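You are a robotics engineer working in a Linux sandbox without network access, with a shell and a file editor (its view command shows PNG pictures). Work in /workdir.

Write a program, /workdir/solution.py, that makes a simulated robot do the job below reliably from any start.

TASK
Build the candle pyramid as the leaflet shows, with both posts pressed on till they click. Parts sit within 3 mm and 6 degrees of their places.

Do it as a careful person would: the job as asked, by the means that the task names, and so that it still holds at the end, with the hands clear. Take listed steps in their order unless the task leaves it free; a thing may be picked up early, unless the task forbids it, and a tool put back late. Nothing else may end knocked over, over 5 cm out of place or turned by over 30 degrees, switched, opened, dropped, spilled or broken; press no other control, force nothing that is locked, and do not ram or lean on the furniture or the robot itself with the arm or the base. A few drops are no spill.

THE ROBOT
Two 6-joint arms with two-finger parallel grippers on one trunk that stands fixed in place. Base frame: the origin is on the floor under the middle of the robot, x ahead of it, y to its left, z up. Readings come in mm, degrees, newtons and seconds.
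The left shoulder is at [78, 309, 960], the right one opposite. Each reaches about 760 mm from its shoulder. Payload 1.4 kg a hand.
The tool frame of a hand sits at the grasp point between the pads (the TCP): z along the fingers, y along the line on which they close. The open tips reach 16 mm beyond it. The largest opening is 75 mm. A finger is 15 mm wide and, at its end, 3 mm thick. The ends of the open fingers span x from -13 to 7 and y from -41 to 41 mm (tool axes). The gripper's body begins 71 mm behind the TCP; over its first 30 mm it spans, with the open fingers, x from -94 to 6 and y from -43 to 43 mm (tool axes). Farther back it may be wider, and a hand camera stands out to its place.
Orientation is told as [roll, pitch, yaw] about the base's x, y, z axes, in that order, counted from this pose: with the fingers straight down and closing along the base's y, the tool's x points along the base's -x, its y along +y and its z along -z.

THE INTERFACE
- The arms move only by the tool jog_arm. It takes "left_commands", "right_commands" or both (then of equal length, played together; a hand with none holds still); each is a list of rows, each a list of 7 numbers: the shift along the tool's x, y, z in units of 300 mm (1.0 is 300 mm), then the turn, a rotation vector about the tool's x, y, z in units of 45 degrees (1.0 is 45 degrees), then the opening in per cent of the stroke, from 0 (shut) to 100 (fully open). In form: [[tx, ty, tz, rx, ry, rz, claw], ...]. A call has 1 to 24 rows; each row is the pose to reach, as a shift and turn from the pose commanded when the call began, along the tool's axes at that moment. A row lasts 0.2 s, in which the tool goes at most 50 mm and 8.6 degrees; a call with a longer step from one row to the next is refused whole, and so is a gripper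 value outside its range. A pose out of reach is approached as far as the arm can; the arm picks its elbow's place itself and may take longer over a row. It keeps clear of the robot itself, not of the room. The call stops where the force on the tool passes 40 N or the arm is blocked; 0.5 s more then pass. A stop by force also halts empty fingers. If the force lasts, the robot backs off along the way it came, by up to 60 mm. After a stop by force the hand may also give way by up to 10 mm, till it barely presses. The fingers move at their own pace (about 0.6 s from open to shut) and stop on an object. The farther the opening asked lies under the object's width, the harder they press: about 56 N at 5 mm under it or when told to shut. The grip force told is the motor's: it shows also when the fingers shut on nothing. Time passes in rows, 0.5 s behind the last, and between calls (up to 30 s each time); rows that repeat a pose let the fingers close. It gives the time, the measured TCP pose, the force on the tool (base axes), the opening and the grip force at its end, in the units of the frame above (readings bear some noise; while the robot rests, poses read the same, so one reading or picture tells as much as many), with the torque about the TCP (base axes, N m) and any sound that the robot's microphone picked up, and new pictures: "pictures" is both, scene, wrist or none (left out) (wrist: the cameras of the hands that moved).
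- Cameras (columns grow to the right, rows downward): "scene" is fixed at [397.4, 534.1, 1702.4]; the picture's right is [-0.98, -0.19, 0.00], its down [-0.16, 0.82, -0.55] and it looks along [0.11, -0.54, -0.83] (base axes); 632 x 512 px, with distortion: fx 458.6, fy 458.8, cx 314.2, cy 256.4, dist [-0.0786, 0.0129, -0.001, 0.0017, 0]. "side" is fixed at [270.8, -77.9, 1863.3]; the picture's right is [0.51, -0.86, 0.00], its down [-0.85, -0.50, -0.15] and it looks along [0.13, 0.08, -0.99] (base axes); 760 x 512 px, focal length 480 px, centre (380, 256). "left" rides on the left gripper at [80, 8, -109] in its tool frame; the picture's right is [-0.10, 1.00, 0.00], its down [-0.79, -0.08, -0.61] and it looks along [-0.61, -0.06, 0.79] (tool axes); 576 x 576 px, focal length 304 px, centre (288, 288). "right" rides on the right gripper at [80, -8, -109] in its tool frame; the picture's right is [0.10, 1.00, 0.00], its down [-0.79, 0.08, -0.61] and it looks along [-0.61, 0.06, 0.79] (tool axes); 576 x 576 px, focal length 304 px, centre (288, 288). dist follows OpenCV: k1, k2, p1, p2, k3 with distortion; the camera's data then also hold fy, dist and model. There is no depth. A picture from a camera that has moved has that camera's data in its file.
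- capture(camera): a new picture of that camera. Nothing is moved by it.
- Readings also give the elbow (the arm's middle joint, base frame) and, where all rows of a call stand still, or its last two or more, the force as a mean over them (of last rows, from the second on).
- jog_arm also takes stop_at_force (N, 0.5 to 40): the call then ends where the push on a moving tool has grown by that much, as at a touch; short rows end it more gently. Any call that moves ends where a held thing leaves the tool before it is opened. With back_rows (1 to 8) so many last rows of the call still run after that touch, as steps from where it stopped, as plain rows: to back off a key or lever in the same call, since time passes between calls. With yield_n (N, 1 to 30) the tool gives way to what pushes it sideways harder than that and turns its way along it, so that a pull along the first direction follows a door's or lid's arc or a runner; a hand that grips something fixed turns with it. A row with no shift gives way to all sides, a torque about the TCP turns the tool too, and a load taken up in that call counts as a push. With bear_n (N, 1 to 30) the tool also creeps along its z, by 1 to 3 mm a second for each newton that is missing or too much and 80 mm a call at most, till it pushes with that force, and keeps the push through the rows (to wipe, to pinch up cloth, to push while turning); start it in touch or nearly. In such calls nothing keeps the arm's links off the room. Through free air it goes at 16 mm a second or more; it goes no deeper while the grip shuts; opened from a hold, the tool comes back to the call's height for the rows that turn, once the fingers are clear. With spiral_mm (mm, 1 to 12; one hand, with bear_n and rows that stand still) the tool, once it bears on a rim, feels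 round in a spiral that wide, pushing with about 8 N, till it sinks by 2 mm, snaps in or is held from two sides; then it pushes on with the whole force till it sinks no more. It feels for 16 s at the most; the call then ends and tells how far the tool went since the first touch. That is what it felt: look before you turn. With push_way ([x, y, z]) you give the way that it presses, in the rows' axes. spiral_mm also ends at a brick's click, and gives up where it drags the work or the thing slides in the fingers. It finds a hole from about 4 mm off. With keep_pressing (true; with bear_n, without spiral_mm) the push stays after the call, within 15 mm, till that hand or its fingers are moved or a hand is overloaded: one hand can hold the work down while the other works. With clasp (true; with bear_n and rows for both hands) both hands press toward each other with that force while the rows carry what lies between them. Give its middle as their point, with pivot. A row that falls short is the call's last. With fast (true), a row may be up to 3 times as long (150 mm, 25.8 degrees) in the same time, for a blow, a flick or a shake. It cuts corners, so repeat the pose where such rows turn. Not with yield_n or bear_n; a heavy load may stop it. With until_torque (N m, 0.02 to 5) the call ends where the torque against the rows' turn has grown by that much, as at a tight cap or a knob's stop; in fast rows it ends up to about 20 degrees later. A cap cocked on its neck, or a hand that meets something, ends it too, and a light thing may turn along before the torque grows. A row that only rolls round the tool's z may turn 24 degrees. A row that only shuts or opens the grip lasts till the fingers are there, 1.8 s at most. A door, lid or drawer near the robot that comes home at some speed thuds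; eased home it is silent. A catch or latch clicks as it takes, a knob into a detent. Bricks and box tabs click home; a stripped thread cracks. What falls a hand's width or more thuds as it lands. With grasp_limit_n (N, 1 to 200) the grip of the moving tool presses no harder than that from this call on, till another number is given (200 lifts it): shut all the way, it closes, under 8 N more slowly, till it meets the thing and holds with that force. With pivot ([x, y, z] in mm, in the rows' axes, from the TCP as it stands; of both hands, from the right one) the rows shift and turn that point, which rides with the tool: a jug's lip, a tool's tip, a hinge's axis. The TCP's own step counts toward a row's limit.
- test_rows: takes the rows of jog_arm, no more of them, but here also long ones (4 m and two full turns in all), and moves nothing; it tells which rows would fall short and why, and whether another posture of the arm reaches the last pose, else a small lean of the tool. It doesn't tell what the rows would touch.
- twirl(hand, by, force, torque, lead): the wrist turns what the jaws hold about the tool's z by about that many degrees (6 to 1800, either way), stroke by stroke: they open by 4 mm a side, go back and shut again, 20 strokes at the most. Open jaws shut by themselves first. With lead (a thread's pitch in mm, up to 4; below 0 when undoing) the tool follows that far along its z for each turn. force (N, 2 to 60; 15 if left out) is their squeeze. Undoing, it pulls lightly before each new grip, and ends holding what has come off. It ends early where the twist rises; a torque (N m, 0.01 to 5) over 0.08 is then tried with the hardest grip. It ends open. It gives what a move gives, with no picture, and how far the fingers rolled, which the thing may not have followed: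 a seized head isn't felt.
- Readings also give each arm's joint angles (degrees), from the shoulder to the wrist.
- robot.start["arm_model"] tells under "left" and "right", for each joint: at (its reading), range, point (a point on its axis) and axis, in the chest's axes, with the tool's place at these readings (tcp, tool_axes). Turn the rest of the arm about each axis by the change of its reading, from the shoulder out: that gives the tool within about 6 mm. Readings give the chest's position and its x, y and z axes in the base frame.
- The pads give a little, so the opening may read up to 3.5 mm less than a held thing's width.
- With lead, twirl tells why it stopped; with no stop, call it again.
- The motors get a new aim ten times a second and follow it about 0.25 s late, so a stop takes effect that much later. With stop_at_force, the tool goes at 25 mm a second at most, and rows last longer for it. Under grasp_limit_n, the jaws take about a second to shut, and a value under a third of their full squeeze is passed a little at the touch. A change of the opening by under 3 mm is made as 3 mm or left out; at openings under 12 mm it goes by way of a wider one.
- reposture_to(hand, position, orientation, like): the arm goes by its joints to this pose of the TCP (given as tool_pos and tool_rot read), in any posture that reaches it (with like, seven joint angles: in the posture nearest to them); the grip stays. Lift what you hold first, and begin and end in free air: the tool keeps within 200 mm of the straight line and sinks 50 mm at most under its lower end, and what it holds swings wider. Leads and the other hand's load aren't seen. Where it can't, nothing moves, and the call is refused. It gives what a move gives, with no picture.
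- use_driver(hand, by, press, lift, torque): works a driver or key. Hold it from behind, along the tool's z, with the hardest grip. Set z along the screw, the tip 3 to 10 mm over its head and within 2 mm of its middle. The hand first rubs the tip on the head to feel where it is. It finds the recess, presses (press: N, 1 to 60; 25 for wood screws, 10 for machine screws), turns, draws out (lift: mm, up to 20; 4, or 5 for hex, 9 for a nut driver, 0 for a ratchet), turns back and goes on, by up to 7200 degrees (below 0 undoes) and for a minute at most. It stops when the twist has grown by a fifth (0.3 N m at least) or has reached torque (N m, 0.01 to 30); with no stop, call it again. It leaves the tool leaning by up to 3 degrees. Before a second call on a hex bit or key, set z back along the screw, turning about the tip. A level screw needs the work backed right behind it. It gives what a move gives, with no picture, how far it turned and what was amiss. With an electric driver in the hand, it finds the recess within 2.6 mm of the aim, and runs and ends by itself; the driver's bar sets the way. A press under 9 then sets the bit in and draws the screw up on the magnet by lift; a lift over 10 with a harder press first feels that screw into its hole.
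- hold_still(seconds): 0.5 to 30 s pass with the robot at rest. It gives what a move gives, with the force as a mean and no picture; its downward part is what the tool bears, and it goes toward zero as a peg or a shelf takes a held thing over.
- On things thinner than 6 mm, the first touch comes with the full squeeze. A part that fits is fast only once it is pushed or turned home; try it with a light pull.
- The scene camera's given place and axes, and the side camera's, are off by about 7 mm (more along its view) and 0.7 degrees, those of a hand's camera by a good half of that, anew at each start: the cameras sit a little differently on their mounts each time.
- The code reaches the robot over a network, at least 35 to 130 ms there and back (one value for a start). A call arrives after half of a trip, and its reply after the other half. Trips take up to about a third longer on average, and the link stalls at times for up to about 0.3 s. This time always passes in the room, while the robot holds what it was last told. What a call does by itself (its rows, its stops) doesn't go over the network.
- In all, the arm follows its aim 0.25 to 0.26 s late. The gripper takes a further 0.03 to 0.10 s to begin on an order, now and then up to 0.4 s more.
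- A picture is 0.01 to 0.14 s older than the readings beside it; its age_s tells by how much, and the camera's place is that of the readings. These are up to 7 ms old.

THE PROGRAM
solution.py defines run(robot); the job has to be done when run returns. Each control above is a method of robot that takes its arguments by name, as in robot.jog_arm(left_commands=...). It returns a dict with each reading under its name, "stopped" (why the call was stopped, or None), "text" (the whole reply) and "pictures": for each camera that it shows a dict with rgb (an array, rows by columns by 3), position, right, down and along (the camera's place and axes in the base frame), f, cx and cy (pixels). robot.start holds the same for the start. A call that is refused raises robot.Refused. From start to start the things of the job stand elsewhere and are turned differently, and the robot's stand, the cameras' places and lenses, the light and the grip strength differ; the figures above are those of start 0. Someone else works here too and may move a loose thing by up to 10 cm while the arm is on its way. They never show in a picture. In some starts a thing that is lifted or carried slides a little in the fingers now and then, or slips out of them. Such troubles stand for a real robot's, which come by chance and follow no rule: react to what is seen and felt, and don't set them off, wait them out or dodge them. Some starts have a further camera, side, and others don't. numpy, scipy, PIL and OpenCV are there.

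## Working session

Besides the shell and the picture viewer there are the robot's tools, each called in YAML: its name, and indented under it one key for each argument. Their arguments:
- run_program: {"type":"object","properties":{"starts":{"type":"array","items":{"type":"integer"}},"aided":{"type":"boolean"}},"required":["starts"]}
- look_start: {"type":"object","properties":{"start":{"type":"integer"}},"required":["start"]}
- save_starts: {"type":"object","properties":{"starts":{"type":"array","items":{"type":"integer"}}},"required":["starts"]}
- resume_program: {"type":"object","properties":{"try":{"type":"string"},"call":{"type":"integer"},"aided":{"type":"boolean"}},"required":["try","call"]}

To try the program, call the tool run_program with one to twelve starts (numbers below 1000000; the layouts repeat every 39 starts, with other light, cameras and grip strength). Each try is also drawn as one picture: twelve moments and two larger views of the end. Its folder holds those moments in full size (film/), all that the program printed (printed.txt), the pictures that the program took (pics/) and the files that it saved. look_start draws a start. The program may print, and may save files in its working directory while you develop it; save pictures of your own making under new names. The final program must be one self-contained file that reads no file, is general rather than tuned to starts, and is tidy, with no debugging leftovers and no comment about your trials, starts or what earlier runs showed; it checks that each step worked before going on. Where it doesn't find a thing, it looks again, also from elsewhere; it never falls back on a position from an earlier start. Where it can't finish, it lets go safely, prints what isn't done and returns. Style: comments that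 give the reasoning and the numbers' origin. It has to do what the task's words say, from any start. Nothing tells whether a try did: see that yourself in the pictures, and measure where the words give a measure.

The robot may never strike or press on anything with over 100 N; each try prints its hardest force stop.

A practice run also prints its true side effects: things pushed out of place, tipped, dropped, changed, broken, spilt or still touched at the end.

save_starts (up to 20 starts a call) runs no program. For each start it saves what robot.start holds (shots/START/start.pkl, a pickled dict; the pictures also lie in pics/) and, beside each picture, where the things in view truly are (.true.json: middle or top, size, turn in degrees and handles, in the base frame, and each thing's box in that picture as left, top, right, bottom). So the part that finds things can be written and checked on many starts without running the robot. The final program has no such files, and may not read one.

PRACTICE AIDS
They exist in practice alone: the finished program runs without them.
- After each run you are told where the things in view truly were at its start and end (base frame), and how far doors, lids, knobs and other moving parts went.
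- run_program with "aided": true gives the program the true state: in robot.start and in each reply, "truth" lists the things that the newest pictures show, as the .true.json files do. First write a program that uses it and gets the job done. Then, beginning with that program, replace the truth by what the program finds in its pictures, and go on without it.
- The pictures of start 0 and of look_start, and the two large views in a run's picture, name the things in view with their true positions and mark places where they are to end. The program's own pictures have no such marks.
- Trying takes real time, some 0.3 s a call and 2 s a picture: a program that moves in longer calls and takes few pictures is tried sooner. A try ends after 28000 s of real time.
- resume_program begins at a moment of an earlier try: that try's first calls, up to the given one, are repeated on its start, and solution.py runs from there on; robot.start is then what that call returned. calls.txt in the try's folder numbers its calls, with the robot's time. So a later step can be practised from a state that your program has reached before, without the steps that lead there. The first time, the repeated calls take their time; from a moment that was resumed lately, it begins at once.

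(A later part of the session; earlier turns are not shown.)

```bash
cd /workdir; cat src/80_job.py
```

```text
# --------------------------------------------------------------------------------------------
# Handling the parts
# --------------------------------------------------------------------------------------------

# The leaflet's steps: each part, what it sits on, where on that, and how deep it goes in.
STEPS = [(CUP, BASE, [(*ring, 22) for ring in RINGS], 8),
         (TURNTABLE, BASE, [(0, 0, 28)], 14),
         (SINGER, TURNTABLE, [(*peg, 6.6) for peg in SINGER_PEGS], 9),
         (CANDLE, CUP, [(0, 0, 13)], 14),
         (POST, BASE, [(*peg, 22) for peg in POST_PEGS], 14),
         (BAR, BASE, [(0, 0, 172.3)], 19.7),
         (SPINDLE, BASE, [(0, 0, 47.5)], 143),
         (FAN, SPINDLE, [(0, 0, 165.5)], 15)]
HUB_DEPTH = 20  # the last part of the spindle's way, inside the turntable's hub
FLEX = 0.5  # mm per newton by which a pushing hand reads lower than it is
# The grip, in newtons. Wax is soft, and a post is pressed on by the pads' friction alone.
SQUEEZE, USUAL_SQUEEZE = {CANDLE: 18, POST: 200}, 35
PRESSES = (8, 14, 20, 25, 30, 33, 33)  # newtons; the task tells of 5 to about 25 for a push fit


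def agreement(things):
    """The last fit's score for several things together."""
    return sum(thing.score * thing.seen for thing in things) / (sum(t.seen for t in things) + 10)


def in_hand(arm, thing):
    """The mover for a held thing: it may slide along the pads and swing between them."""
    return [thing], arm.tool @ shift(z=8), (2.5, 0.5, 2.5, 1, 5, 1)


class Handler(Bench):
    """Takes things, keeps track of them and lets them go."""

    def locate(self, arm, thing, first):
        """Fits a loose thing to a new close picture. One picture tells the distance poorly, so a
        first look takes it from the ground, be that the table or a tray."""
        pictures, others, merits = [self.look(arm)], self.besides(thing), {}
        sight = pictures[0].pose[:3, 3] - thing.middle()
        skin = carry(thing.pose, [(0, 0, 0), *thing.kind.skin])
        foot = np.r_[skin[skin[:, 2] < skin[:, 2].min() + 1.6, :2].mean(0), skin[:, 2].min()]
        for level in (TABLE, TRAY) if first and foot[2] < TRAY + 7 else [foot[2]]:
            way = sight * (level - foot[2]) / max(sight[2], 60)
            trial = Thing(thing.kind, shift(*way) @ thing.pose)
            if first:
                snap(pictures, trial, others, 6)
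            tilt = 0.5 if lean(trial.pose) < 4 else 4
            fit(pictures, [trial], [resting(trial, 5 if first else 2, 0.7, tilt)], others)
            # The level that the map shows around the foot is the likelier one.
            mapped = np.mean(self.floor[cell(foot + circle(11, 12))] == level)
            merits[trial] = trial.score - abs(way[2]) / 35 + 0.2 * mapped
        best = max(merits, key=merits.get)
        trace("  locate", best.middle() - thing.middle(), best.score, best.middle()[2])
        # The fingers hide much in a last look.
        if max(trial.score for trial in merits) < thing.kind.passing - (0.13 if first else 0.24):
            raise Hitch(f"the {thing.kind.name} is not where it was")
        thing.pose = best.pose

    def open_around(self, arm, thing, tool, width):
        """Opens the fingers wider than the least gap as long as the neighbours stay as far off."""
        q = arm.angles(tool)[0][None]
        spares = [spare for spare in (GAP, 9, 13)
                  if self.clearance(arm, q, width + 2 * spare, thing)[0][0] > spare - 4]
        arm.set_width(width + 2 * max([GAP - 3, *spares]))

    def lift(self, arm, least):
        """Rises straight up, and farther than least while the hand or its load is hemmed in."""
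        tools = raised(arm.tool, least + np.arange(0, 151, 30))
        q, allowed = arm.angles(tools)
        arm.slide(tools[np.where(allowed, np.minimum(self.free(arm, q), 5), -np.inf).argmax()])

    def grasp(self, arm, thing, hold):
        """Comes down on a thing with two looks on the way, and shuts the fingers on it."""
        holds = HOLDS[thing.kind]
        width, point = holds.widths[hold], holds.pads[hold]
        self.aimed = tool = efforts(self, arm, thing, thing.pose, only=[hold])[1][0]
        relative, rise = inv(thing.pose) @ tool, rise_over(thing, thing.pose, tool)
        self.open_around(arm, thing, tool, width)
        self.travel(arm, arm.angles(raised(tool, rise))[0])
        self.locate(arm, thing, first=True)
        arm.wind_up(thing.pose @ relative, 2, PLUMB)
        arm.descend(thing.pose @ relative, point, 2)
        self.locate(arm, thing, first=False)
        for _ in range(3):
            arm.descend(thing.pose @ relative, point)
            trace("  at", gap(arm.tool, thing.pose @ relative, carry(arm.tool, point)))
            if norm(carry(arm.tool, point) - carry(thing.pose @ relative, point)) < 3:
                break
        opening = arm.width
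        arm.squeeze(SQUEEZE.get(thing.kind, USUAL_SQUEEZE))
        trace("  width", arm.width, width)
        if not 0.8 * width - 3.5 < arm.width < width + 2:  # the pads give by up to 3.5 mm
            arm.set_width(opening)
            raise Hitch(f"the fingers missed the {thing.kind.name}")
        # The pads centre the thing and square it up.
        grip = inv(arm.tool) @ thing.pose
        middle = carry(grip @ relative, point)
        across = (0, 1, 0) - grip[1, 2] * grip[:3, 2]
        if thing.kind is BAR and not point[0]:
            across = grip[:3, 0] * np.sign(grip[1, 0])
        elif abs(grip[1, 2]) > 0.5:  # held by its ends
            across = (0, 1, 0)
        squaring = np.r_[0, -middle[1], 0, np.degrees(np.cross(across, (0, 1, 0)))]
        arm.load, arm.hold, arm.grip = thing, hold, nudged(grip, squaring, middle)

    def release(self, arm):
        """Lets go and rises clear."""
        thing = arm.load
        with suppress(Hitch):
            arm.relax()
        thing.pose, arm.load = arm.tool @ arm.grip, None
        self.open_around(arm, thing, arm.tool, HOLDS[thing.kind].widths[arm.hold])
        self.lift(arm, rise_over(thing, thing.pose, arm.tool))

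    def follow_load(self, arm, pictures):
        """Fits a held thing anew. Unless it is plainly where it was, all swings between the pads
        are tried, with slides of up to 12 mm along them. A small change is the likelier one, the
        more so with one picture, which tells the distance poorly."""
        thing, pads, others = arm.load, arm.tool @ shift(z=8), self.besides(arm.load)
        start = inv(pads) @ thing.pose

        def oddness(trial):
            change = norm(gap(start, inv(pads) @ trial.pose, np.zeros(3)))
            return change / (600 if len(pictures) > 1 else 150)

        def merit(trial):
            fit(pictures, [trial], [in_hand(arm, trial)], others, (4, 3, 2, 1.5, 1, 1))
            return trial.score - oddness(trial)
        best = Thing(thing.kind, thing.pose)
        merits = {best: merit(best)}
        # The thin spindle fits fairly well even one width off.
        if merits[best] < 0.56 or thing.kind is SPINDLE:
            trials = [Thing(thing.kind, pads @ turn("y", swing) @ start)
                      for swing in np.linspace(-60, 60, 1 + 2 * int(thing.extent() / 2))]
            plane = pads @ turn("x", 90)
            trials.sort(key=lambda trial: -snap(pictures, trial, others, 16, plane=plane)
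                        + oddness(trial))
            merits.update({trial: merit(trial) for trial in trials[:3]})
        best = max(merits, key=merits.get)
        thing.pose, thing.score, arm.grip = best.pose, best.score, inv(arm.tool) @ best.pose
        trace("  load", thing.score, gap(start, inv(pads) @ thing.pose, np.zeros(3)), len(merits))

    def riders(self, host):
        """A thing and all that is built on it."""
        return [host] + [rider for thing in self.things if thing.host is host
                         for rider in self.riders(thing)]

    def move(self, host, pose):
        """Notes a new pose for a thing and its riders."""
        change = pose @ inv(host.pose)
        for thing in self.riders(host):
            thing.pose = change @ thing.pose

    def find_turn(self, pictures, host, most):
        """Tries all turns of a thing up to most degrees either way, favouring the last known."""
        start = host.pose

        def merit(yaw):
            self.move(host, start @ turn("z", yaw))
            return sum(snap(pictures, thing, self.things, 0) for thing in self.riders(host))
        yaws = np.arange(-most, most, 4 if host.kind is TURNTABLE else 1.5)
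        merits = [merit(yaw) + 0.015 * (yaw == 0) for yaw in yaws]
        trace("  turn", yaws[np.argmax(merits)], max(merits) - np.median(merits))
        merit(yaws[np.argmax(merits)])

    def track(self, pictures, host, arm=None):
        """Fits the pyramid, the part that is built on and what an arm holds to pictures from both
        hands. All ends up relative to the first camera, so the arms' own errors drop out."""
        def movers():
            return [(self.built(), self.base.pose, (3, 3, 2, 0.4, 0.4, 1.5))] + [
                ([each], each.pose, (2, 2, 2, 0.3, 0.3, 0.3)) for each in pictures[1:]]
        frame = [each for each in self.built() if each.kind in (BASE, POST, BAR) or each is host]
        starts = [(each, each.pose) for each in self.built() + pictures]
        shaded = host.kind is SPINDLE or not self.loose(FAN)  # the fan may hide all the rest
        for reach in (5, 12):
            fit(pictures, frame, movers(), self.things, (*range(reach, 3, -2), 3, 2))
            if agreement(frame) > 0.33 or shaded and sum(thing.seen for thing in frame) < 100:
                break
            for each, pose in starts:
                each.pose = pose
        else:
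            raise Hitch("the pyramid is not where it was")
        if host.kind is TURNTABLE:  # it spins at a touch
            self.find_turn(pictures, host, 60)
        held = [arm.load] if arm else []
        if arm:
            self.follow_load(arm, pictures)
        plays = [(self.riders(host), host.pose, (0.6, 0.6, 0.5, 0.7, 0.7, 4))]
        fit(pictures, frame + held, movers() + plays * (host is not self.base)
            + [in_hand(arm, thing) for thing in held], self.things, (3, 2, 1.5, 1, 1))
        trace("  track", agreement(frame), *[x for t in held for x in (t.score, gap(arm.tool @ arm.grip, t.pose, t.pose[:3, 3]))])
        if arm:
            arm.grip = inv(arm.tool) @ arm.load.pose

    def over(self, arm, pose, depth):
        """Carries the load to above a pose. Returns its spin about the pose's axis."""
        thing = arm.load
        (cost,), (self.aimed,) = efforts(self, arm, thing, pose, depth, [arm.hold])
        if not np.isfinite(cost):
            raise Hitch(f"the {thing.kind.name}'s place is blocked")
        spin = turn("z", bearing((inv(pose) @ self.aimed @ arm.grip)[:, 1]) - 90)
        if thing.kind is BAR:
            spin = turn("z", 180 * (spin[0, 0] < 0))
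        height = depth + 4 + 8 * (thing.kind is SPINDLE)  # 3 mm over where Insertion lines it up
        self.travel(arm, arm.before(shift(z=height) @ self.aimed, 3.2))
        return spin

    def put_down(self, arm, pose):
        """Sets the load on the ground and finds how it has come to rest."""
        thing = arm.load
        pose = pose @ self.over(arm, pose, 0)
        self.follow_load(arm, [self.look(arm, at_load=True)])
        point = carry(arm.grip, (0, 0, 0 if lean(pose) < 5 else thing.kind.height / 2))
        goal = shift(z=-2) @ pose @ inv(arm.grip)  # a little low, so that it surely touches down
        arm.wind_up(goal, 2, PLUMB)
        for stages in (2, 1):
            arm.descend(goal, point, stages)
        self.release(arm)
        self.locate(arm, thing, first=True)

    def place(self, host, place):
        """A seat's pose. It is upright and turned like the base, whatever its host's turn."""
        return shift(*carry(host.pose, place) - self.base.pose[:3, 3]) @ self.base.pose


class Insertion:
    """Puts an arm's load into its seat while the other hand's camera watches from the side.
    Heights are those of the load over its seat."""

    def __init__(self, bench, arm, host, place):
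        self.bench, self.arm, self.watcher = bench, arm, arm.partner
        self.thing, self.host, self.place = arm.load, host, place
        self.steering = TURNING if self.thing.kind is BAR else STEERING
        self.spin, self.side_view = np.eye(4), None

    def goal(self, height):
        """The tool's pose with the load right over its seat."""
        seat = self.bench.place(self.host, self.place)
        return seat @ shift(z=height) @ self.spin @ inv(self.arm.grip)

    def foot(self):
        """The load's lower end, in the tool frame."""
        return self.arm.grip[:3, 3]

    def miss(self, height):
        """How far the foot is off from that goal."""
        goal = self.goal(height)
        return gap(goal, self.arm.tool, carry(goal, self.foot()))

    def pictures(self):
        """One from each hand. The watcher stands still, so what was learnt of its pose holds on."""
        own, side_view = [self.bench.look(arm, at_load=True) for arm in (self.arm, self.watcher)]
        if self.side_view:
            side_view.pose = self.side_view.pose @ inv(self.side_view.reckoned()) @ side_view.pose
        self.side_view = side_view
        return [own, side_view]

    def look(self):
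        self.bench.track(self.pictures(), self.host, self.arm)
        trace("  look", self.miss(0))
        if self.thing.score < 0.25:
            raise Hitch(f"the {self.thing.kind.name} is not to be seen in the hand")
        # The room around the hand has been checked for the planned hold only.
        if self.thing.kind is not BAR and lean(inv(self.bench.aimed) @ self.goal(0)) > 14:
            raise Hitch(f"the {self.thing.kind.name} has swung in the fingers")

    def approach(self, depth):
        """Brings the load over its seat, and the watcher to where it sees the seat's mouth."""
        bench, arm, seat = self.bench, self.arm, self.bench.place(self.host, self.place)
        self.spin = bench.over(arm, seat, depth)
        mouth = carry(seat, np.r_[circle(13, 8, depth + 2), circle(16, 8, depth + 20)])
        if self.thing.kind is FAN:  # only a level look gets under its vanes
            self.thing.pose = seat @ shift(z=depth)
            mouth = carry(seat, np.r_[circle(9, 8, -12), circle(9, 8, 0)])
        bench.best_view(self.watcher, mouth, (220, 260, 310, 370), (arm.tool @ arm.mount)[:3, 3],
                        arm.angles(self.goal(0))[0])
        self.look()

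    def enter(self, depth):
        """One try at the seat's mouth. Returns whether the foot has gone in."""
        # The spindle's foot swings far at a small turn of the wrist, so it is lined up higher.
        arm, long = self.arm, self.thing.kind is SPINDLE
        above, inside = (depth + 9, depth - 11) if long else (depth + 1, 0)
        arm.wind_up(self.goal(above), 3.2, self.steering)
        for stages in (3, 2):
            arm.descend(self.goal(above), self.foot(), stages, self.steering)
            self.look()
        for _ in range(3 if long else 1):
            arm.descend(self.goal(above), self.foot(), 1, self.steering)
            trace("  mouth", self.miss(depth))
            if norm(self.miss(0)[:2]) < 2.5:
                break
        if self.miss(depth)[2] > 4:
            arm.descend(self.goal(depth), self.foot(), 1, self.steering)
            trace("  mouth", self.miss(depth))
        # The wrist rests while the foot enters, so that a chamfer can steer it.
        arm.descend(self.goal(depth - 6), self.foot(), 1, SHOULDER)
        trace("  sunk", self.miss(depth))
        # A snug part needs a light push, but not one that has missed the mouth.
        for newtons in (0, 2, 4, 6):
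            if self.miss(inside)[2] + FLEX * newtons < 1.5 or norm(self.miss(0)[:2]) > 5:
                break
            arm.descend(self.goal(inside - 2), self.foot(), 1, self.steering, newtons)
            trace("  again", self.miss(depth))
        arm.relax()
        trace("  relaxed", self.miss(depth))
        if not self.entered(depth):  # the part may have turned in the fingers on its way in
            self.look()
        return self.entered(depth)

    def entered(self, depth):
        """A foot that rests on the seat's rim, or beside the bush, may seem up to a third of the
        way in, as the hand flexes and the part slides. For deep seats 14 mm count as the way."""
        return self.miss(depth)[2] < -0.6 * min(depth, 14) and norm(self.miss(0)[:2]) < 5

    def thread(self):
        """Lowers the spindle through the bush. Returns whether its foot has gone into the hub."""
        for height in (HUB_DEPTH + 25, HUB_DEPTH + 12, 0):
            self.arm.slide(self.goal(height))
            self.look()
        return self.miss(0)[2] < HUB_DEPTH - 8

    def press(self):
        """Pushes a post down, harder each time. Returns whether it has clicked."""
        for newtons in PRESSES:
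            if "snap" not in self.arm.sounds:
                self.arm.press(self.foot(), newtons)
                trace("  press", newtons, self.miss(0), self.arm.sounds, self.arm.strain(self.foot(), newtons))
        return "snap" in self.arm.sounds

    def run(self, depth):
        """Ends with the load in its seat and still held, or with a Hitch."""
        kind, self.arm.sounds = self.thing.kind, ""
        self.approach(depth)
        for _ in range(6):
            if self.enter(depth):
                break
            self.bench.lift(self.arm, 15)
            self.look()
        else:
            raise Hitch(f"the {kind.name} does not go in")
        if kind is SPINDLE and not any(self.thread() for _ in range(4)):
            raise Hitch("the spindle does not find the turntable's hub")
        if kind is POST and not self.press():
            raise Hitch("the post does not click")
```

```bash
cd /workdir; cat src/60_bench.py; cat dev/nb.py
```

```text
# --------------------------------------------------------------------------------------------
# The bench: what stands where, and how the arms get about
# --------------------------------------------------------------------------------------------

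# How many there are of each part. Large things come first, as they hide the small ones.
PARTS = {TURNTABLE: 1, FAN: 1, POST: 2, SPINDLE: 1, CANDLE: 4, BAR: 1, SINGER: 3, CUP: 4}
# Hand poses (x, y, yaw, tilt) from which the left camera covers its half of the table.
SURVEY = [(250, 370, 55, 0), (350, 390, 15, 10), (450, 370, 5, 25), (450, 190, -15, 25),
          (360, 170, -15, 10), (260, 170, -72, 0), (235, 170, -12, 0), (240, 350, -65, 0),
          (260, 330, 0, 0)]
SURVEY_HEIGHTS = (985, 1030, 1085)  # at the first, the tips pass 35 mm over the spindle
PARKED = np.array([-20.0, -22, 112, 62, 90, 0])  # drawn back, with the hand high and outward
WALL = 615  # the bench stands in a corner; its wall is about 650 mm to the right of the base
MARGIN = 22  # kept in fast moves, which stray by up to about 10 mm


def cell(points):
    """Index into maps of the GROUND grid."""
    index = np.round((points[..., :2] - GROUND[0, 0, :2]) / 3).astype(int)
    return tuple(np.moveaxis(np.clip(index, 0, np.subtract(GROUND.shape[:2], 1)), -1, 0))


def spheres(arm, q, width, loaded=True):
    """All of an arm's spheres and the points of its load, as centres and radii."""
    groups = arm_spheres(arm, q, width)
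    if arm.load and loaded:
        skin = arm.load.kind.skin
        groups.append((carry(arm.links(q)[2] @ arm.grip, skin), np.zeros(len(skin))))
    return np.concatenate([c for c, _ in groups], -2), np.concatenate([r for _, r in groups])


def apart(first, second):
    """The distance between the arms, less a berth of 15 mm. Each is given as (arm, angles,
    opening), the first with a stack of angles."""
    def whole(arm, q, width):
        centres, radii = spheres(arm, q, width)
        elbow = arm.links(q)[0][..., None, :3, 3]
        upper = elbow + ((60, 300 * arm.sign, 960) - elbow) * [[0.2], [0.4], [0.6]]  # the upper arm
        return np.concatenate([centres, upper], -2), np.r_[radii, 42, 42, 42]
    (centres, radii), (others, sizes) = whole(*first), whole(*second)
    berths = radii[:, None] + sizes + 15
    return np.array([(cdist(each, others) - berths).min() for each in centres])


class Bench:
    """Knows the things and the ground, and moves the arms among them."""

    def __init__(self, robot):
        self.robot, self.arms = robot, [Arm(robot, side) for side in ("left", "right")]
        self.arms[0].partner, self.arms[1].partner = self.arms[::-1]
        self.things, self.base = [], None
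        # Maps of the ground's height, and of how far around each place it is flat and bare.
        self.floor, self.room = np.full(GROUND.shape[:2], TRAY), np.zeros(GROUND.shape[:2])
        self.unknown = TRAY + SPINDLE.height - 5  # how high things not yet found may reach
        self.wall, self.back = -510, np.inf  # the room's limits to the right and ahead
        self.tours = 0  # how often the table has been looked over
        self.vacated = []  # the places from which things have gone
        self.handled = None  # the part that is being worked on
        self.aimed, self.failed = np.eye(4), []  # tool poses: the last tried, and those that failed

    def built(self):
        return [self.base] + [thing for thing in self.things if thing.host]

    def loose(self, kind):
        return [thing for thing in self.things if thing.kind is kind and not thing.host]

    def missing(self, kind):
        return PARTS[kind] - sum(thing.kind is kind for thing in self.things)

    def besides(self, thing):
        return [other for other in self.things if other is not thing]

    def look(self, arm, at_load=False):
        """Takes a picture. Its camera's place also tells where the arm has come to rest. What the
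        hands hold is masked, with 3 mm to spare, unless that is to be looked at."""
        raw = self.robot.capture(camera=arm.side)["pictures"][arm.side]
        arm.note_pose(camera_pose(raw) @ inv(arm.given_mount))
        if arm.load:
            arm.load.pose = arm.tool @ arm.grip
        skins = [carry(each.tool @ each.grip, each.load.kind.skin) for each in self.arms
                 if each.load and not at_load]
        return Picture(arm, raw, self.arms, [(skin, np.full(len(skin), 1.5)) for skin in skins])

    def clearance(self, arm, q, width, handled=None):
        """For a stack of postures, the distances from things and from the ground; the robot's own
        parts count as things. In planning for a thing to be handled, that thing, any load and the
        other arm, which can make way, are left out."""
        centres, radii = spheres(arm, q, width, not handled)
        x, y, z = np.moveaxis(centres, -1, 0)
        # The robot guards the slab by its own readings, and by the aim, which leads by up to 9 mm.
        read = carry(links(arm.sign, q)[2] @ inv(arm.links(q)[2]), centres)
        slab = np.minimum(slab_distance(centres) - 4, slab_distance(read) - 9)
        shoulders = np.maximum(np.hypot(x - 60, abs(y) - 300) - 60, z - 1020)
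        fixed = np.minimum(np.minimum(slab, shoulders), y - self.wall) - radii
        room = np.minimum(fixed.min(1), 30)  # more than that is of no interest
        for thing in set(self.things) - {handled, arm.load}:
            reach = thing.extent() + room[:, None] + radii
            near = cdist([thing.middle()], centres.reshape(-1, 3)).reshape(reach.shape) < reach
            if near.any():
                postures, parts = near.nonzero()
                np.minimum.at(room, postures, thing.distance(centres[near]) - radii[parts])
        if not handled:
            other = arm.partner
            room = np.minimum(room, apart((arm, q, width), (other, other.q, other.width)))
        return room, (z - radii - np.maximum(self.floor[cell(centres)], self.unknown)).min(1)

    def free(self, arm, q):
        """The room that an arm as it is, with its load, would have in a stack of postures."""
        return np.minimum(*self.clearance(arm, q, arm.width))

    def route(self, arm, goal):
        """The shortest chain of joint-space lines to a posture that keeps the margin, or as much
        of it as its ends allow. Lines are only checked once a shortest chain uses them."""
        ends = np.array([arm.q, goal])
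        tools, rooms = arm.links(ends)[2], np.array(self.clearance(arm, ends, arm.width))[:, None]
        if rooms[0, 0, 1] < -5:
            raise Hitch(f"the {arm.side} arm's goal is blocked")
        # The chain may pass straight over its ends, or through their postures drawn back.
        lifted, allowed = arm.angles(shift(z=np.array([[15, 35, 60, 100, 150, 210]]).T) @ tools)
        bent = (ends[:, None] + list(product((-14, 0, 14), (-45, -28, -14, -5), (-20, 0, 20, 40),
                                             (-30, 0, 30), [0], [0]))).reshape(-1, 6)
        vias = np.r_[lifted[allowed], bent[((bent > LOWEST) & (bent < HIGHEST)).all(1)]]

        def clear(q):
            # The room has to grow with the distance from an end, and fast among unknown things.
            away = cdist(arm.links(q)[2][:, :3, 3], tools[:, :3, 3])
            least = rooms - 1.5 + 0.12 * away
            least[1] += np.clip(-rooms[1], 0, 0.5 * away)
            return (self.clearance(arm, q, arm.width) > np.minimum(least.min(2), MARGIN)).all(0)
        nodes = np.r_[ends, vias[clear(vias)]]
        places = arm.links(nodes)[2][:, :3, 3]
        lengths = cdist(places, places) + 2 * cdist(nodes, nodes)
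        costs, checked = lengths + 80, set()  # each corner means a stop, which takes time
        for _ in range(600):
            before, path = dijkstra(costs, indices=0, return_predecessors=True)[1], [1]
            while path[0] > 0:
                path.insert(0, before[path[0]])
            if path[0] < 0:
                break
            for i, j in sorted(set(zip(path, path[1:])) - checked):
                if not clear(np.linspace(nodes[i], nodes[j], 3 + int(lengths[i, j] / 14))).all():
                    costs[i, j] = costs[j, i] = np.inf
                    break
                checked.add((i, j))
            else:
                return nodes[path[1:]]
        raise Hitch(f"the {arm.side} arm finds no clear way")

    def travel(self, arm, goal, rest=3):
        """Goes to a posture at three quarters of the top speed, and lets the arm settle."""
        *vias, goal = self.route(arm, goal)
        for q in vias:
            arm.follow([q], 36)
        arm.follow([goal], 36, rest)

    def park(self, arm):
        if abs(arm.q - PARKED).max() > 5:
            self.travel(arm, PARKED, rest=0)

    def viewpoints(self, arm, target, ranges):
        """Free postures in which the camera has a target in the part of its picture that the
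        fingers leave open."""
        yaw, tilt, far, above, aside = np.transpose(list(product(
            np.arange(-130, 71, 12) * arm.sign, range(-8, 73, 10), ranges, (14, 27), (-18, 0, 18))))
        tools = hand_pose((0, 0, 0), yaw, tilt)
        eyes = tools @ arm.mount @ turn("x", above) @ turn("y", aside)
        tools[:, :3, 3] = target - eyes[:, :3, 2] * far[:, None] - eyes[:, :3, 3]
        q, allowed = arm.angles(tools)
        allowed &= ~behind_slab(target, (tools @ arm.mount)[:, :3, 3], 25)
        # Behind the kit stands the leaflet, which leans back by 30 degrees, a slope of 0.58.
        foremost = carry(tools, [(0, 0, 0), (-94, 0, -85)])  # the fingers and the body's corner
        allowed &= (foremost @ (1, 0, -0.58) < self.back - 0.58 * TABLE).all(1)
        return q[allowed][self.free(arm, q[allowed]) > MARGIN + 3]

    def best_view(self, arm, points, ranges, beside=None, spare=None):
        """Goes to where the camera sees most of some points, from close by and across the sight
        line from an earlier camera. spare is a posture that the other arm is going to take."""
        target, other = points.mean(0), arm.partner
        q = self.viewpoints(arm, target, ranges)
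        if spare is not None:  # in a push that arm's aim leads it by a further 10 mm
            q = q[apart((arm, q, arm.width), (other, spare, STROKE)) > MARGIN + 10]
        eyes = (arm.links(q)[2] @ arm.mount)[:, :3, 3]
        starts, ends = np.tile(points, (len(q), 1)), np.repeat(eyes, len(points), 0)
        hidden = np.any([thing.hides(starts, ends) for thing in self.things], 0)
        ways = (ends - starts) / norm(ends - starts, axis=1, keepdims=True)
        for centres, radii in arm_spheres(other, other.q, other.width):
            along = np.maximum(ways @ centres.T - (ways * starts).sum(1, keepdims=True), 0)
            hidden |= (cdist(starts, centres) ** 2 - along ** 2 < (1.25 * radii + 2) ** 2).any(1)
        distances = norm(eyes - target, axis=1)
        merits = (1.05 - hidden.reshape(len(q), len(points)).mean(1)) / distances
        if beside is not None:
            across = norm(np.cross(eyes - target, beside - target), axis=1)
            merits *= 0.1 + across / distances / norm(beside - target)
        q = q[np.argsort(-merits * (1 - norm(q - arm.q, axis=1) / 1500))]  # a short way is a bonus
        for _ in range(8):
            if len(q):
                with suppress(Hitch):
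                    return self.travel(arm, q[0])
                q = q[norm(q - q[0], axis=1) > 30]
        raise Hitch(f"the {arm.side} camera finds no viewpoint")

    def inspect(self, place):
        """Close pictures of a place from two sides, as far as the nearer arm gets there."""
        arm, pictures = self.arms[int(place[1] < 0)], []
        self.park(arm.partner)
        with suppress(Hitch):
            for _ in range(2):
                self.best_view(arm, place + circle(22, 8), (200, 250, 310, 380),
                               pictures[0].pose[:3, 3] if pictures else None)
                pictures.append(self.look(arm))
        return pictures

    def tour(self):
        """Pictures of the whole table, from higher up if the hand holds something long. Each
        further tour looks from somewhat other poses."""
        pictures, veer = [], (0, 18, -18)[self.tours % 3]
        self.tours += 1
        for arm in self.arms:
            self.park(arm.partner)
            for x, y, yaw, tilt in SURVEY:
                q, allowed = arm.angles(hand_pose((x, (y - veer) * arm.sign, SURVEY_HEIGHTS),
                                                  (yaw + veer) * arm.sign, tilt))
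                with suppress(Hitch):
                    for posture in q[allowed & (self.free(arm, q) > MARGIN)][:1]:
                        self.travel(arm, posture)
                        pictures.append(self.look(arm))
        return pictures

    def sight(self, pictures, sightings):
        """Adds the base's pose in each picture that shows it well, and calibrates by them all.
        Returns the arm of each sighting that agrees with the outcome."""
        for picture in pictures:
            picture.refresh()
            if self.base and not picture.shows(self.base.middle() + circle(70, 8)).any():
                continue
            seen = sight_base(picture, self.base.pose if self.things else None)
            if seen.score > 0.5:
                self.base = self.base or Thing(BASE, shift(*seen.pose[:2, 3], TABLE)
                                               @ turn("z", bearing(seen.pose[:, 0])))
                flipped = seen.pose[:3, 0] @ self.base.pose[:3, 0] < 0
                sightings[picture] = inv(picture.pose) @ seen.pose @ turn("z", 180 * flipped)
        if not sightings:
            raise Hitch("the pyramid's base is not to be seen")
        misfits = calibrate(self.arms, sightings.items(), self.base)
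        trace("sight", len(misfits), misfits, self.base.pose[:3, 3])
        self.things = [self.base]
        return [picture.arm for picture, misfit in zip(sightings, misfits) if misfit < 2]

    def survey(self):
        """Calibrates both arms on the base, then finds the parts and the trays."""
        self.things, self.base = [], None
        pictures, sightings = self.tour(), {}
        for arm in self.arms:
            find_mount(arm, [each for each in pictures if each.arm is arm])
        self.sight(pictures, sightings)
        self.wall = self.base.pose[1, 3] - WALL
        for arm in self.arms[::-1]:
            self.park(arm.partner)
            # Postures that differ as much as can be tell the joints' errors apart.
            choice = self.viewpoints(arm, self.base.middle(), (300, 350, 410))
            chosen = [choice[np.argmin(norm(choice - choice.mean(0), axis=1))]]
            while len(chosen) < 6:
                scale = np.array([2, 2, 2, 1, 1, 0.6])
                chosen.append(choice[cdist(choice * scale, chosen * scale).min(1).argmax()])
            while chosen:
                with suppress(Hitch):
                    self.travel(arm, chosen.pop(cdist([arm.q], chosen).argmin()))
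                    pictures.append(self.look(arm))
        for _ in range(2):
            agreeing = self.sight([each for each in pictures if each not in sightings], sightings)
        if min(map(agreeing.count, self.arms)) < 5 or len(agreeing) < 0.8 * len(sightings):
            raise Hitch("the views of the base do not agree")
        for picture in pictures:
            picture.refresh()
        for arm in self.arms:
            balance_colours(arm, pictures, self.base)
        self.find_parts(pictures, 0.09)
        self.map_floor(pictures)
        self.back = max(thing.middle()[0] + thing.kind.radius for thing in self.things)

    def find_parts(self, pictures, doubt, mercy=0):
        """Searches for all that is missing. Close looks keep over what has not been found yet."""
        for kind in PARTS:
            if self.missing(kind):
                self.unknown = TRAY + max(each.height for each in PARTS if self.missing(each))
                self.find(pictures, kind, doubt, kind.passing - mercy)
        self.unknown = 0

    def find(self, pictures, kind, doubt, passing):
        """Adds the best matches for those things of a kind that are not accounted for. A match
        that lies, or that passes by less than doubt, is looked at from close by first."""
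        def vacant(point):
            return all(thing.distance(point[None])[0] > 1 for thing in self.things)

        def is_plain(match, spare):
            return match.score > passing + spare and lean(match.pose) < 10

        def accept(match):
            trace("found", kind.name, match.middle(), lean(match.pose), match.score)
            self.things.append(match)
            if kind in HOLDERS and lean(match.pose) < 10:
                self.things.append(Thing(HOLDERS[kind], shift(*match.pose[:2, 3], TRAY)))
        ground, matches = GROUND.copy(), []
        ground[norm(GROUND - self.base.middle(), axis=2) < BASE.radius, 2] += 22  # the base's top
        for place in candidates(pictures, kind, ground, self.missing(kind) + 12):
            if self.missing(kind) and vacant(place + (0, 0, np.mean(kind.marks))):
                match = recognise(pictures, kind, place, self.things)
                if is_plain(match, 2 * doubt) and vacant(match.middle()):
                    accept(match)
                elif match.score > 0.15:
                    matches.append(match)
        doubtful = [match for match in matches if not is_plain(match, doubt)]
        looks = self.missing(kind) + 3
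        while self.missing(kind) and matches:
            match = max(matches, key=lambda thing: thing.score)
            matches.remove(match)
            if not vacant(match.middle()):
                continue
            if match in doubtful and looks:
                looks -= 1
                mark = carry(match.pose, (0, 0, np.mean(kind.marks)))
                pictures += self.inspect(mark)
                place = np.r_[mark[:2], ground[cell(mark)][2]]
                matches.append(recognise(pictures, kind, place, self.things, match.pose))
            elif match.score > passing:
                accept(match)

    def map_floor(self, pictures):
        """Tells trays from table by colour; hidden ground is taken to be like the nearest seen."""
        def solid(mask, size):
            return cv2.morphologyEx(np.uint8(mask), cv2.MORPH_OPEN, np.ones((size, size))) > 0
        shape, shares = GROUND.shape[:2], []
        for colour, height in (("grey", TABLE), ("wood", TRAY)):
            points = GROUND.reshape(-1, 3) + (0, 0, height - GROUND_LEVEL)
            ayes, views = votes(pictures, points, colour, self.things)
            shares.append(cv2.GaussianBlur((ayes / (views + 0.3)).reshape(shape), (0, 0), 0.8))
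        table, tray = shares[0] > 0.55, solid(shares[1] > 0.45, 4)
        hidden = cv2.dilate(np.uint8(views.reshape(shape) < 1), np.ones((5, 5))) > 0
        strange = solid(~(table | tray | hidden), 5)
        tray = tray[tuple(distance_transform_edt(~(table | tray), return_indices=True)[1])]
        self.floor = np.where(cv2.dilate(np.uint8(tray), np.ones((2, 2))), TRAY, TABLE)
        # The room's floor may look like the table, so only the ground among the things is trusted.
        rims = np.concatenate([thing.middle() + circle(thing.kind.radius + 25, 16)
                               for thing in self.things])
        among = cv2.fillConvexPoly(np.zeros(shape, np.uint8),
                                   cv2.convexHull(np.int32(cell(rims)[::-1]).T), 1) > 0
        self.room = 3 * sum(distance_transform_edt(among & ~strange & level)
                            for level in (tray, ~tray))
"""nb.py RUN..: after each insertion, what would sits() say of the other built parts?"""
from rp import *
import time
for run in sys.argv[1:]:
    out=[]
    def prep(M):
        v0=M.Builder.verify
        def verify(s,pictures,thing):
            if sys._getframe(1).f_code.co_name=='advance':
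                keep=[(t,t.pose,t.score,t.seen) for t in s.things];kp=[(p,p.pose) for p in pictures]
                tt=[t for t in s.built() if t.kind is M.TURNTABLE]
                for variant in 'AB':
                    if variant=='B':
                        if not tt or thing.host is tt[0] or thing is tt[0]: break
                        s.find_turn(pictures,tt[0],60);turn=M.TRACE[-1].split()[2:]
                    for o in s.built()[1:]:
                        if o is not thing and (variant=='A' or o.kind in(M.SINGER,M.TURNTABLE)):
                            p0=o.pose;r=s.sits(pictures,o);o.pose=p0
                            out.append((run,M.R.i,variant,thing.kind.name,o.kind.name,r,' '.join(M.TRACE[-1].split()[3:])+(' turn %s'%turn if variant=='B' else '')))
                for t,p,a,b in keep: t.pose,t.score,t.seen=p,a,b
                for p,q in kp: p.pose=q
            return v0(s,pictures,thing)
        if not hasattr(M,'v0'): M.v0=v0;M.Builder.verify=verify
        else: v0=M.v0;M.Builder.verify=verify
    S=sorted(pickle.load(open(folder(run)+'/states.pkl','rb')))
    try: M=rp(run,S[0],1e9,prep=prep,callers=())
    except Exception as e: print(run,'ERR',repr(e)[:100])
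    pickle.dump(out,open(f'/tmp/nb_{run}.pkl','wb'));print(run,len(out),getattr(M,'end',''),flush=True)
```

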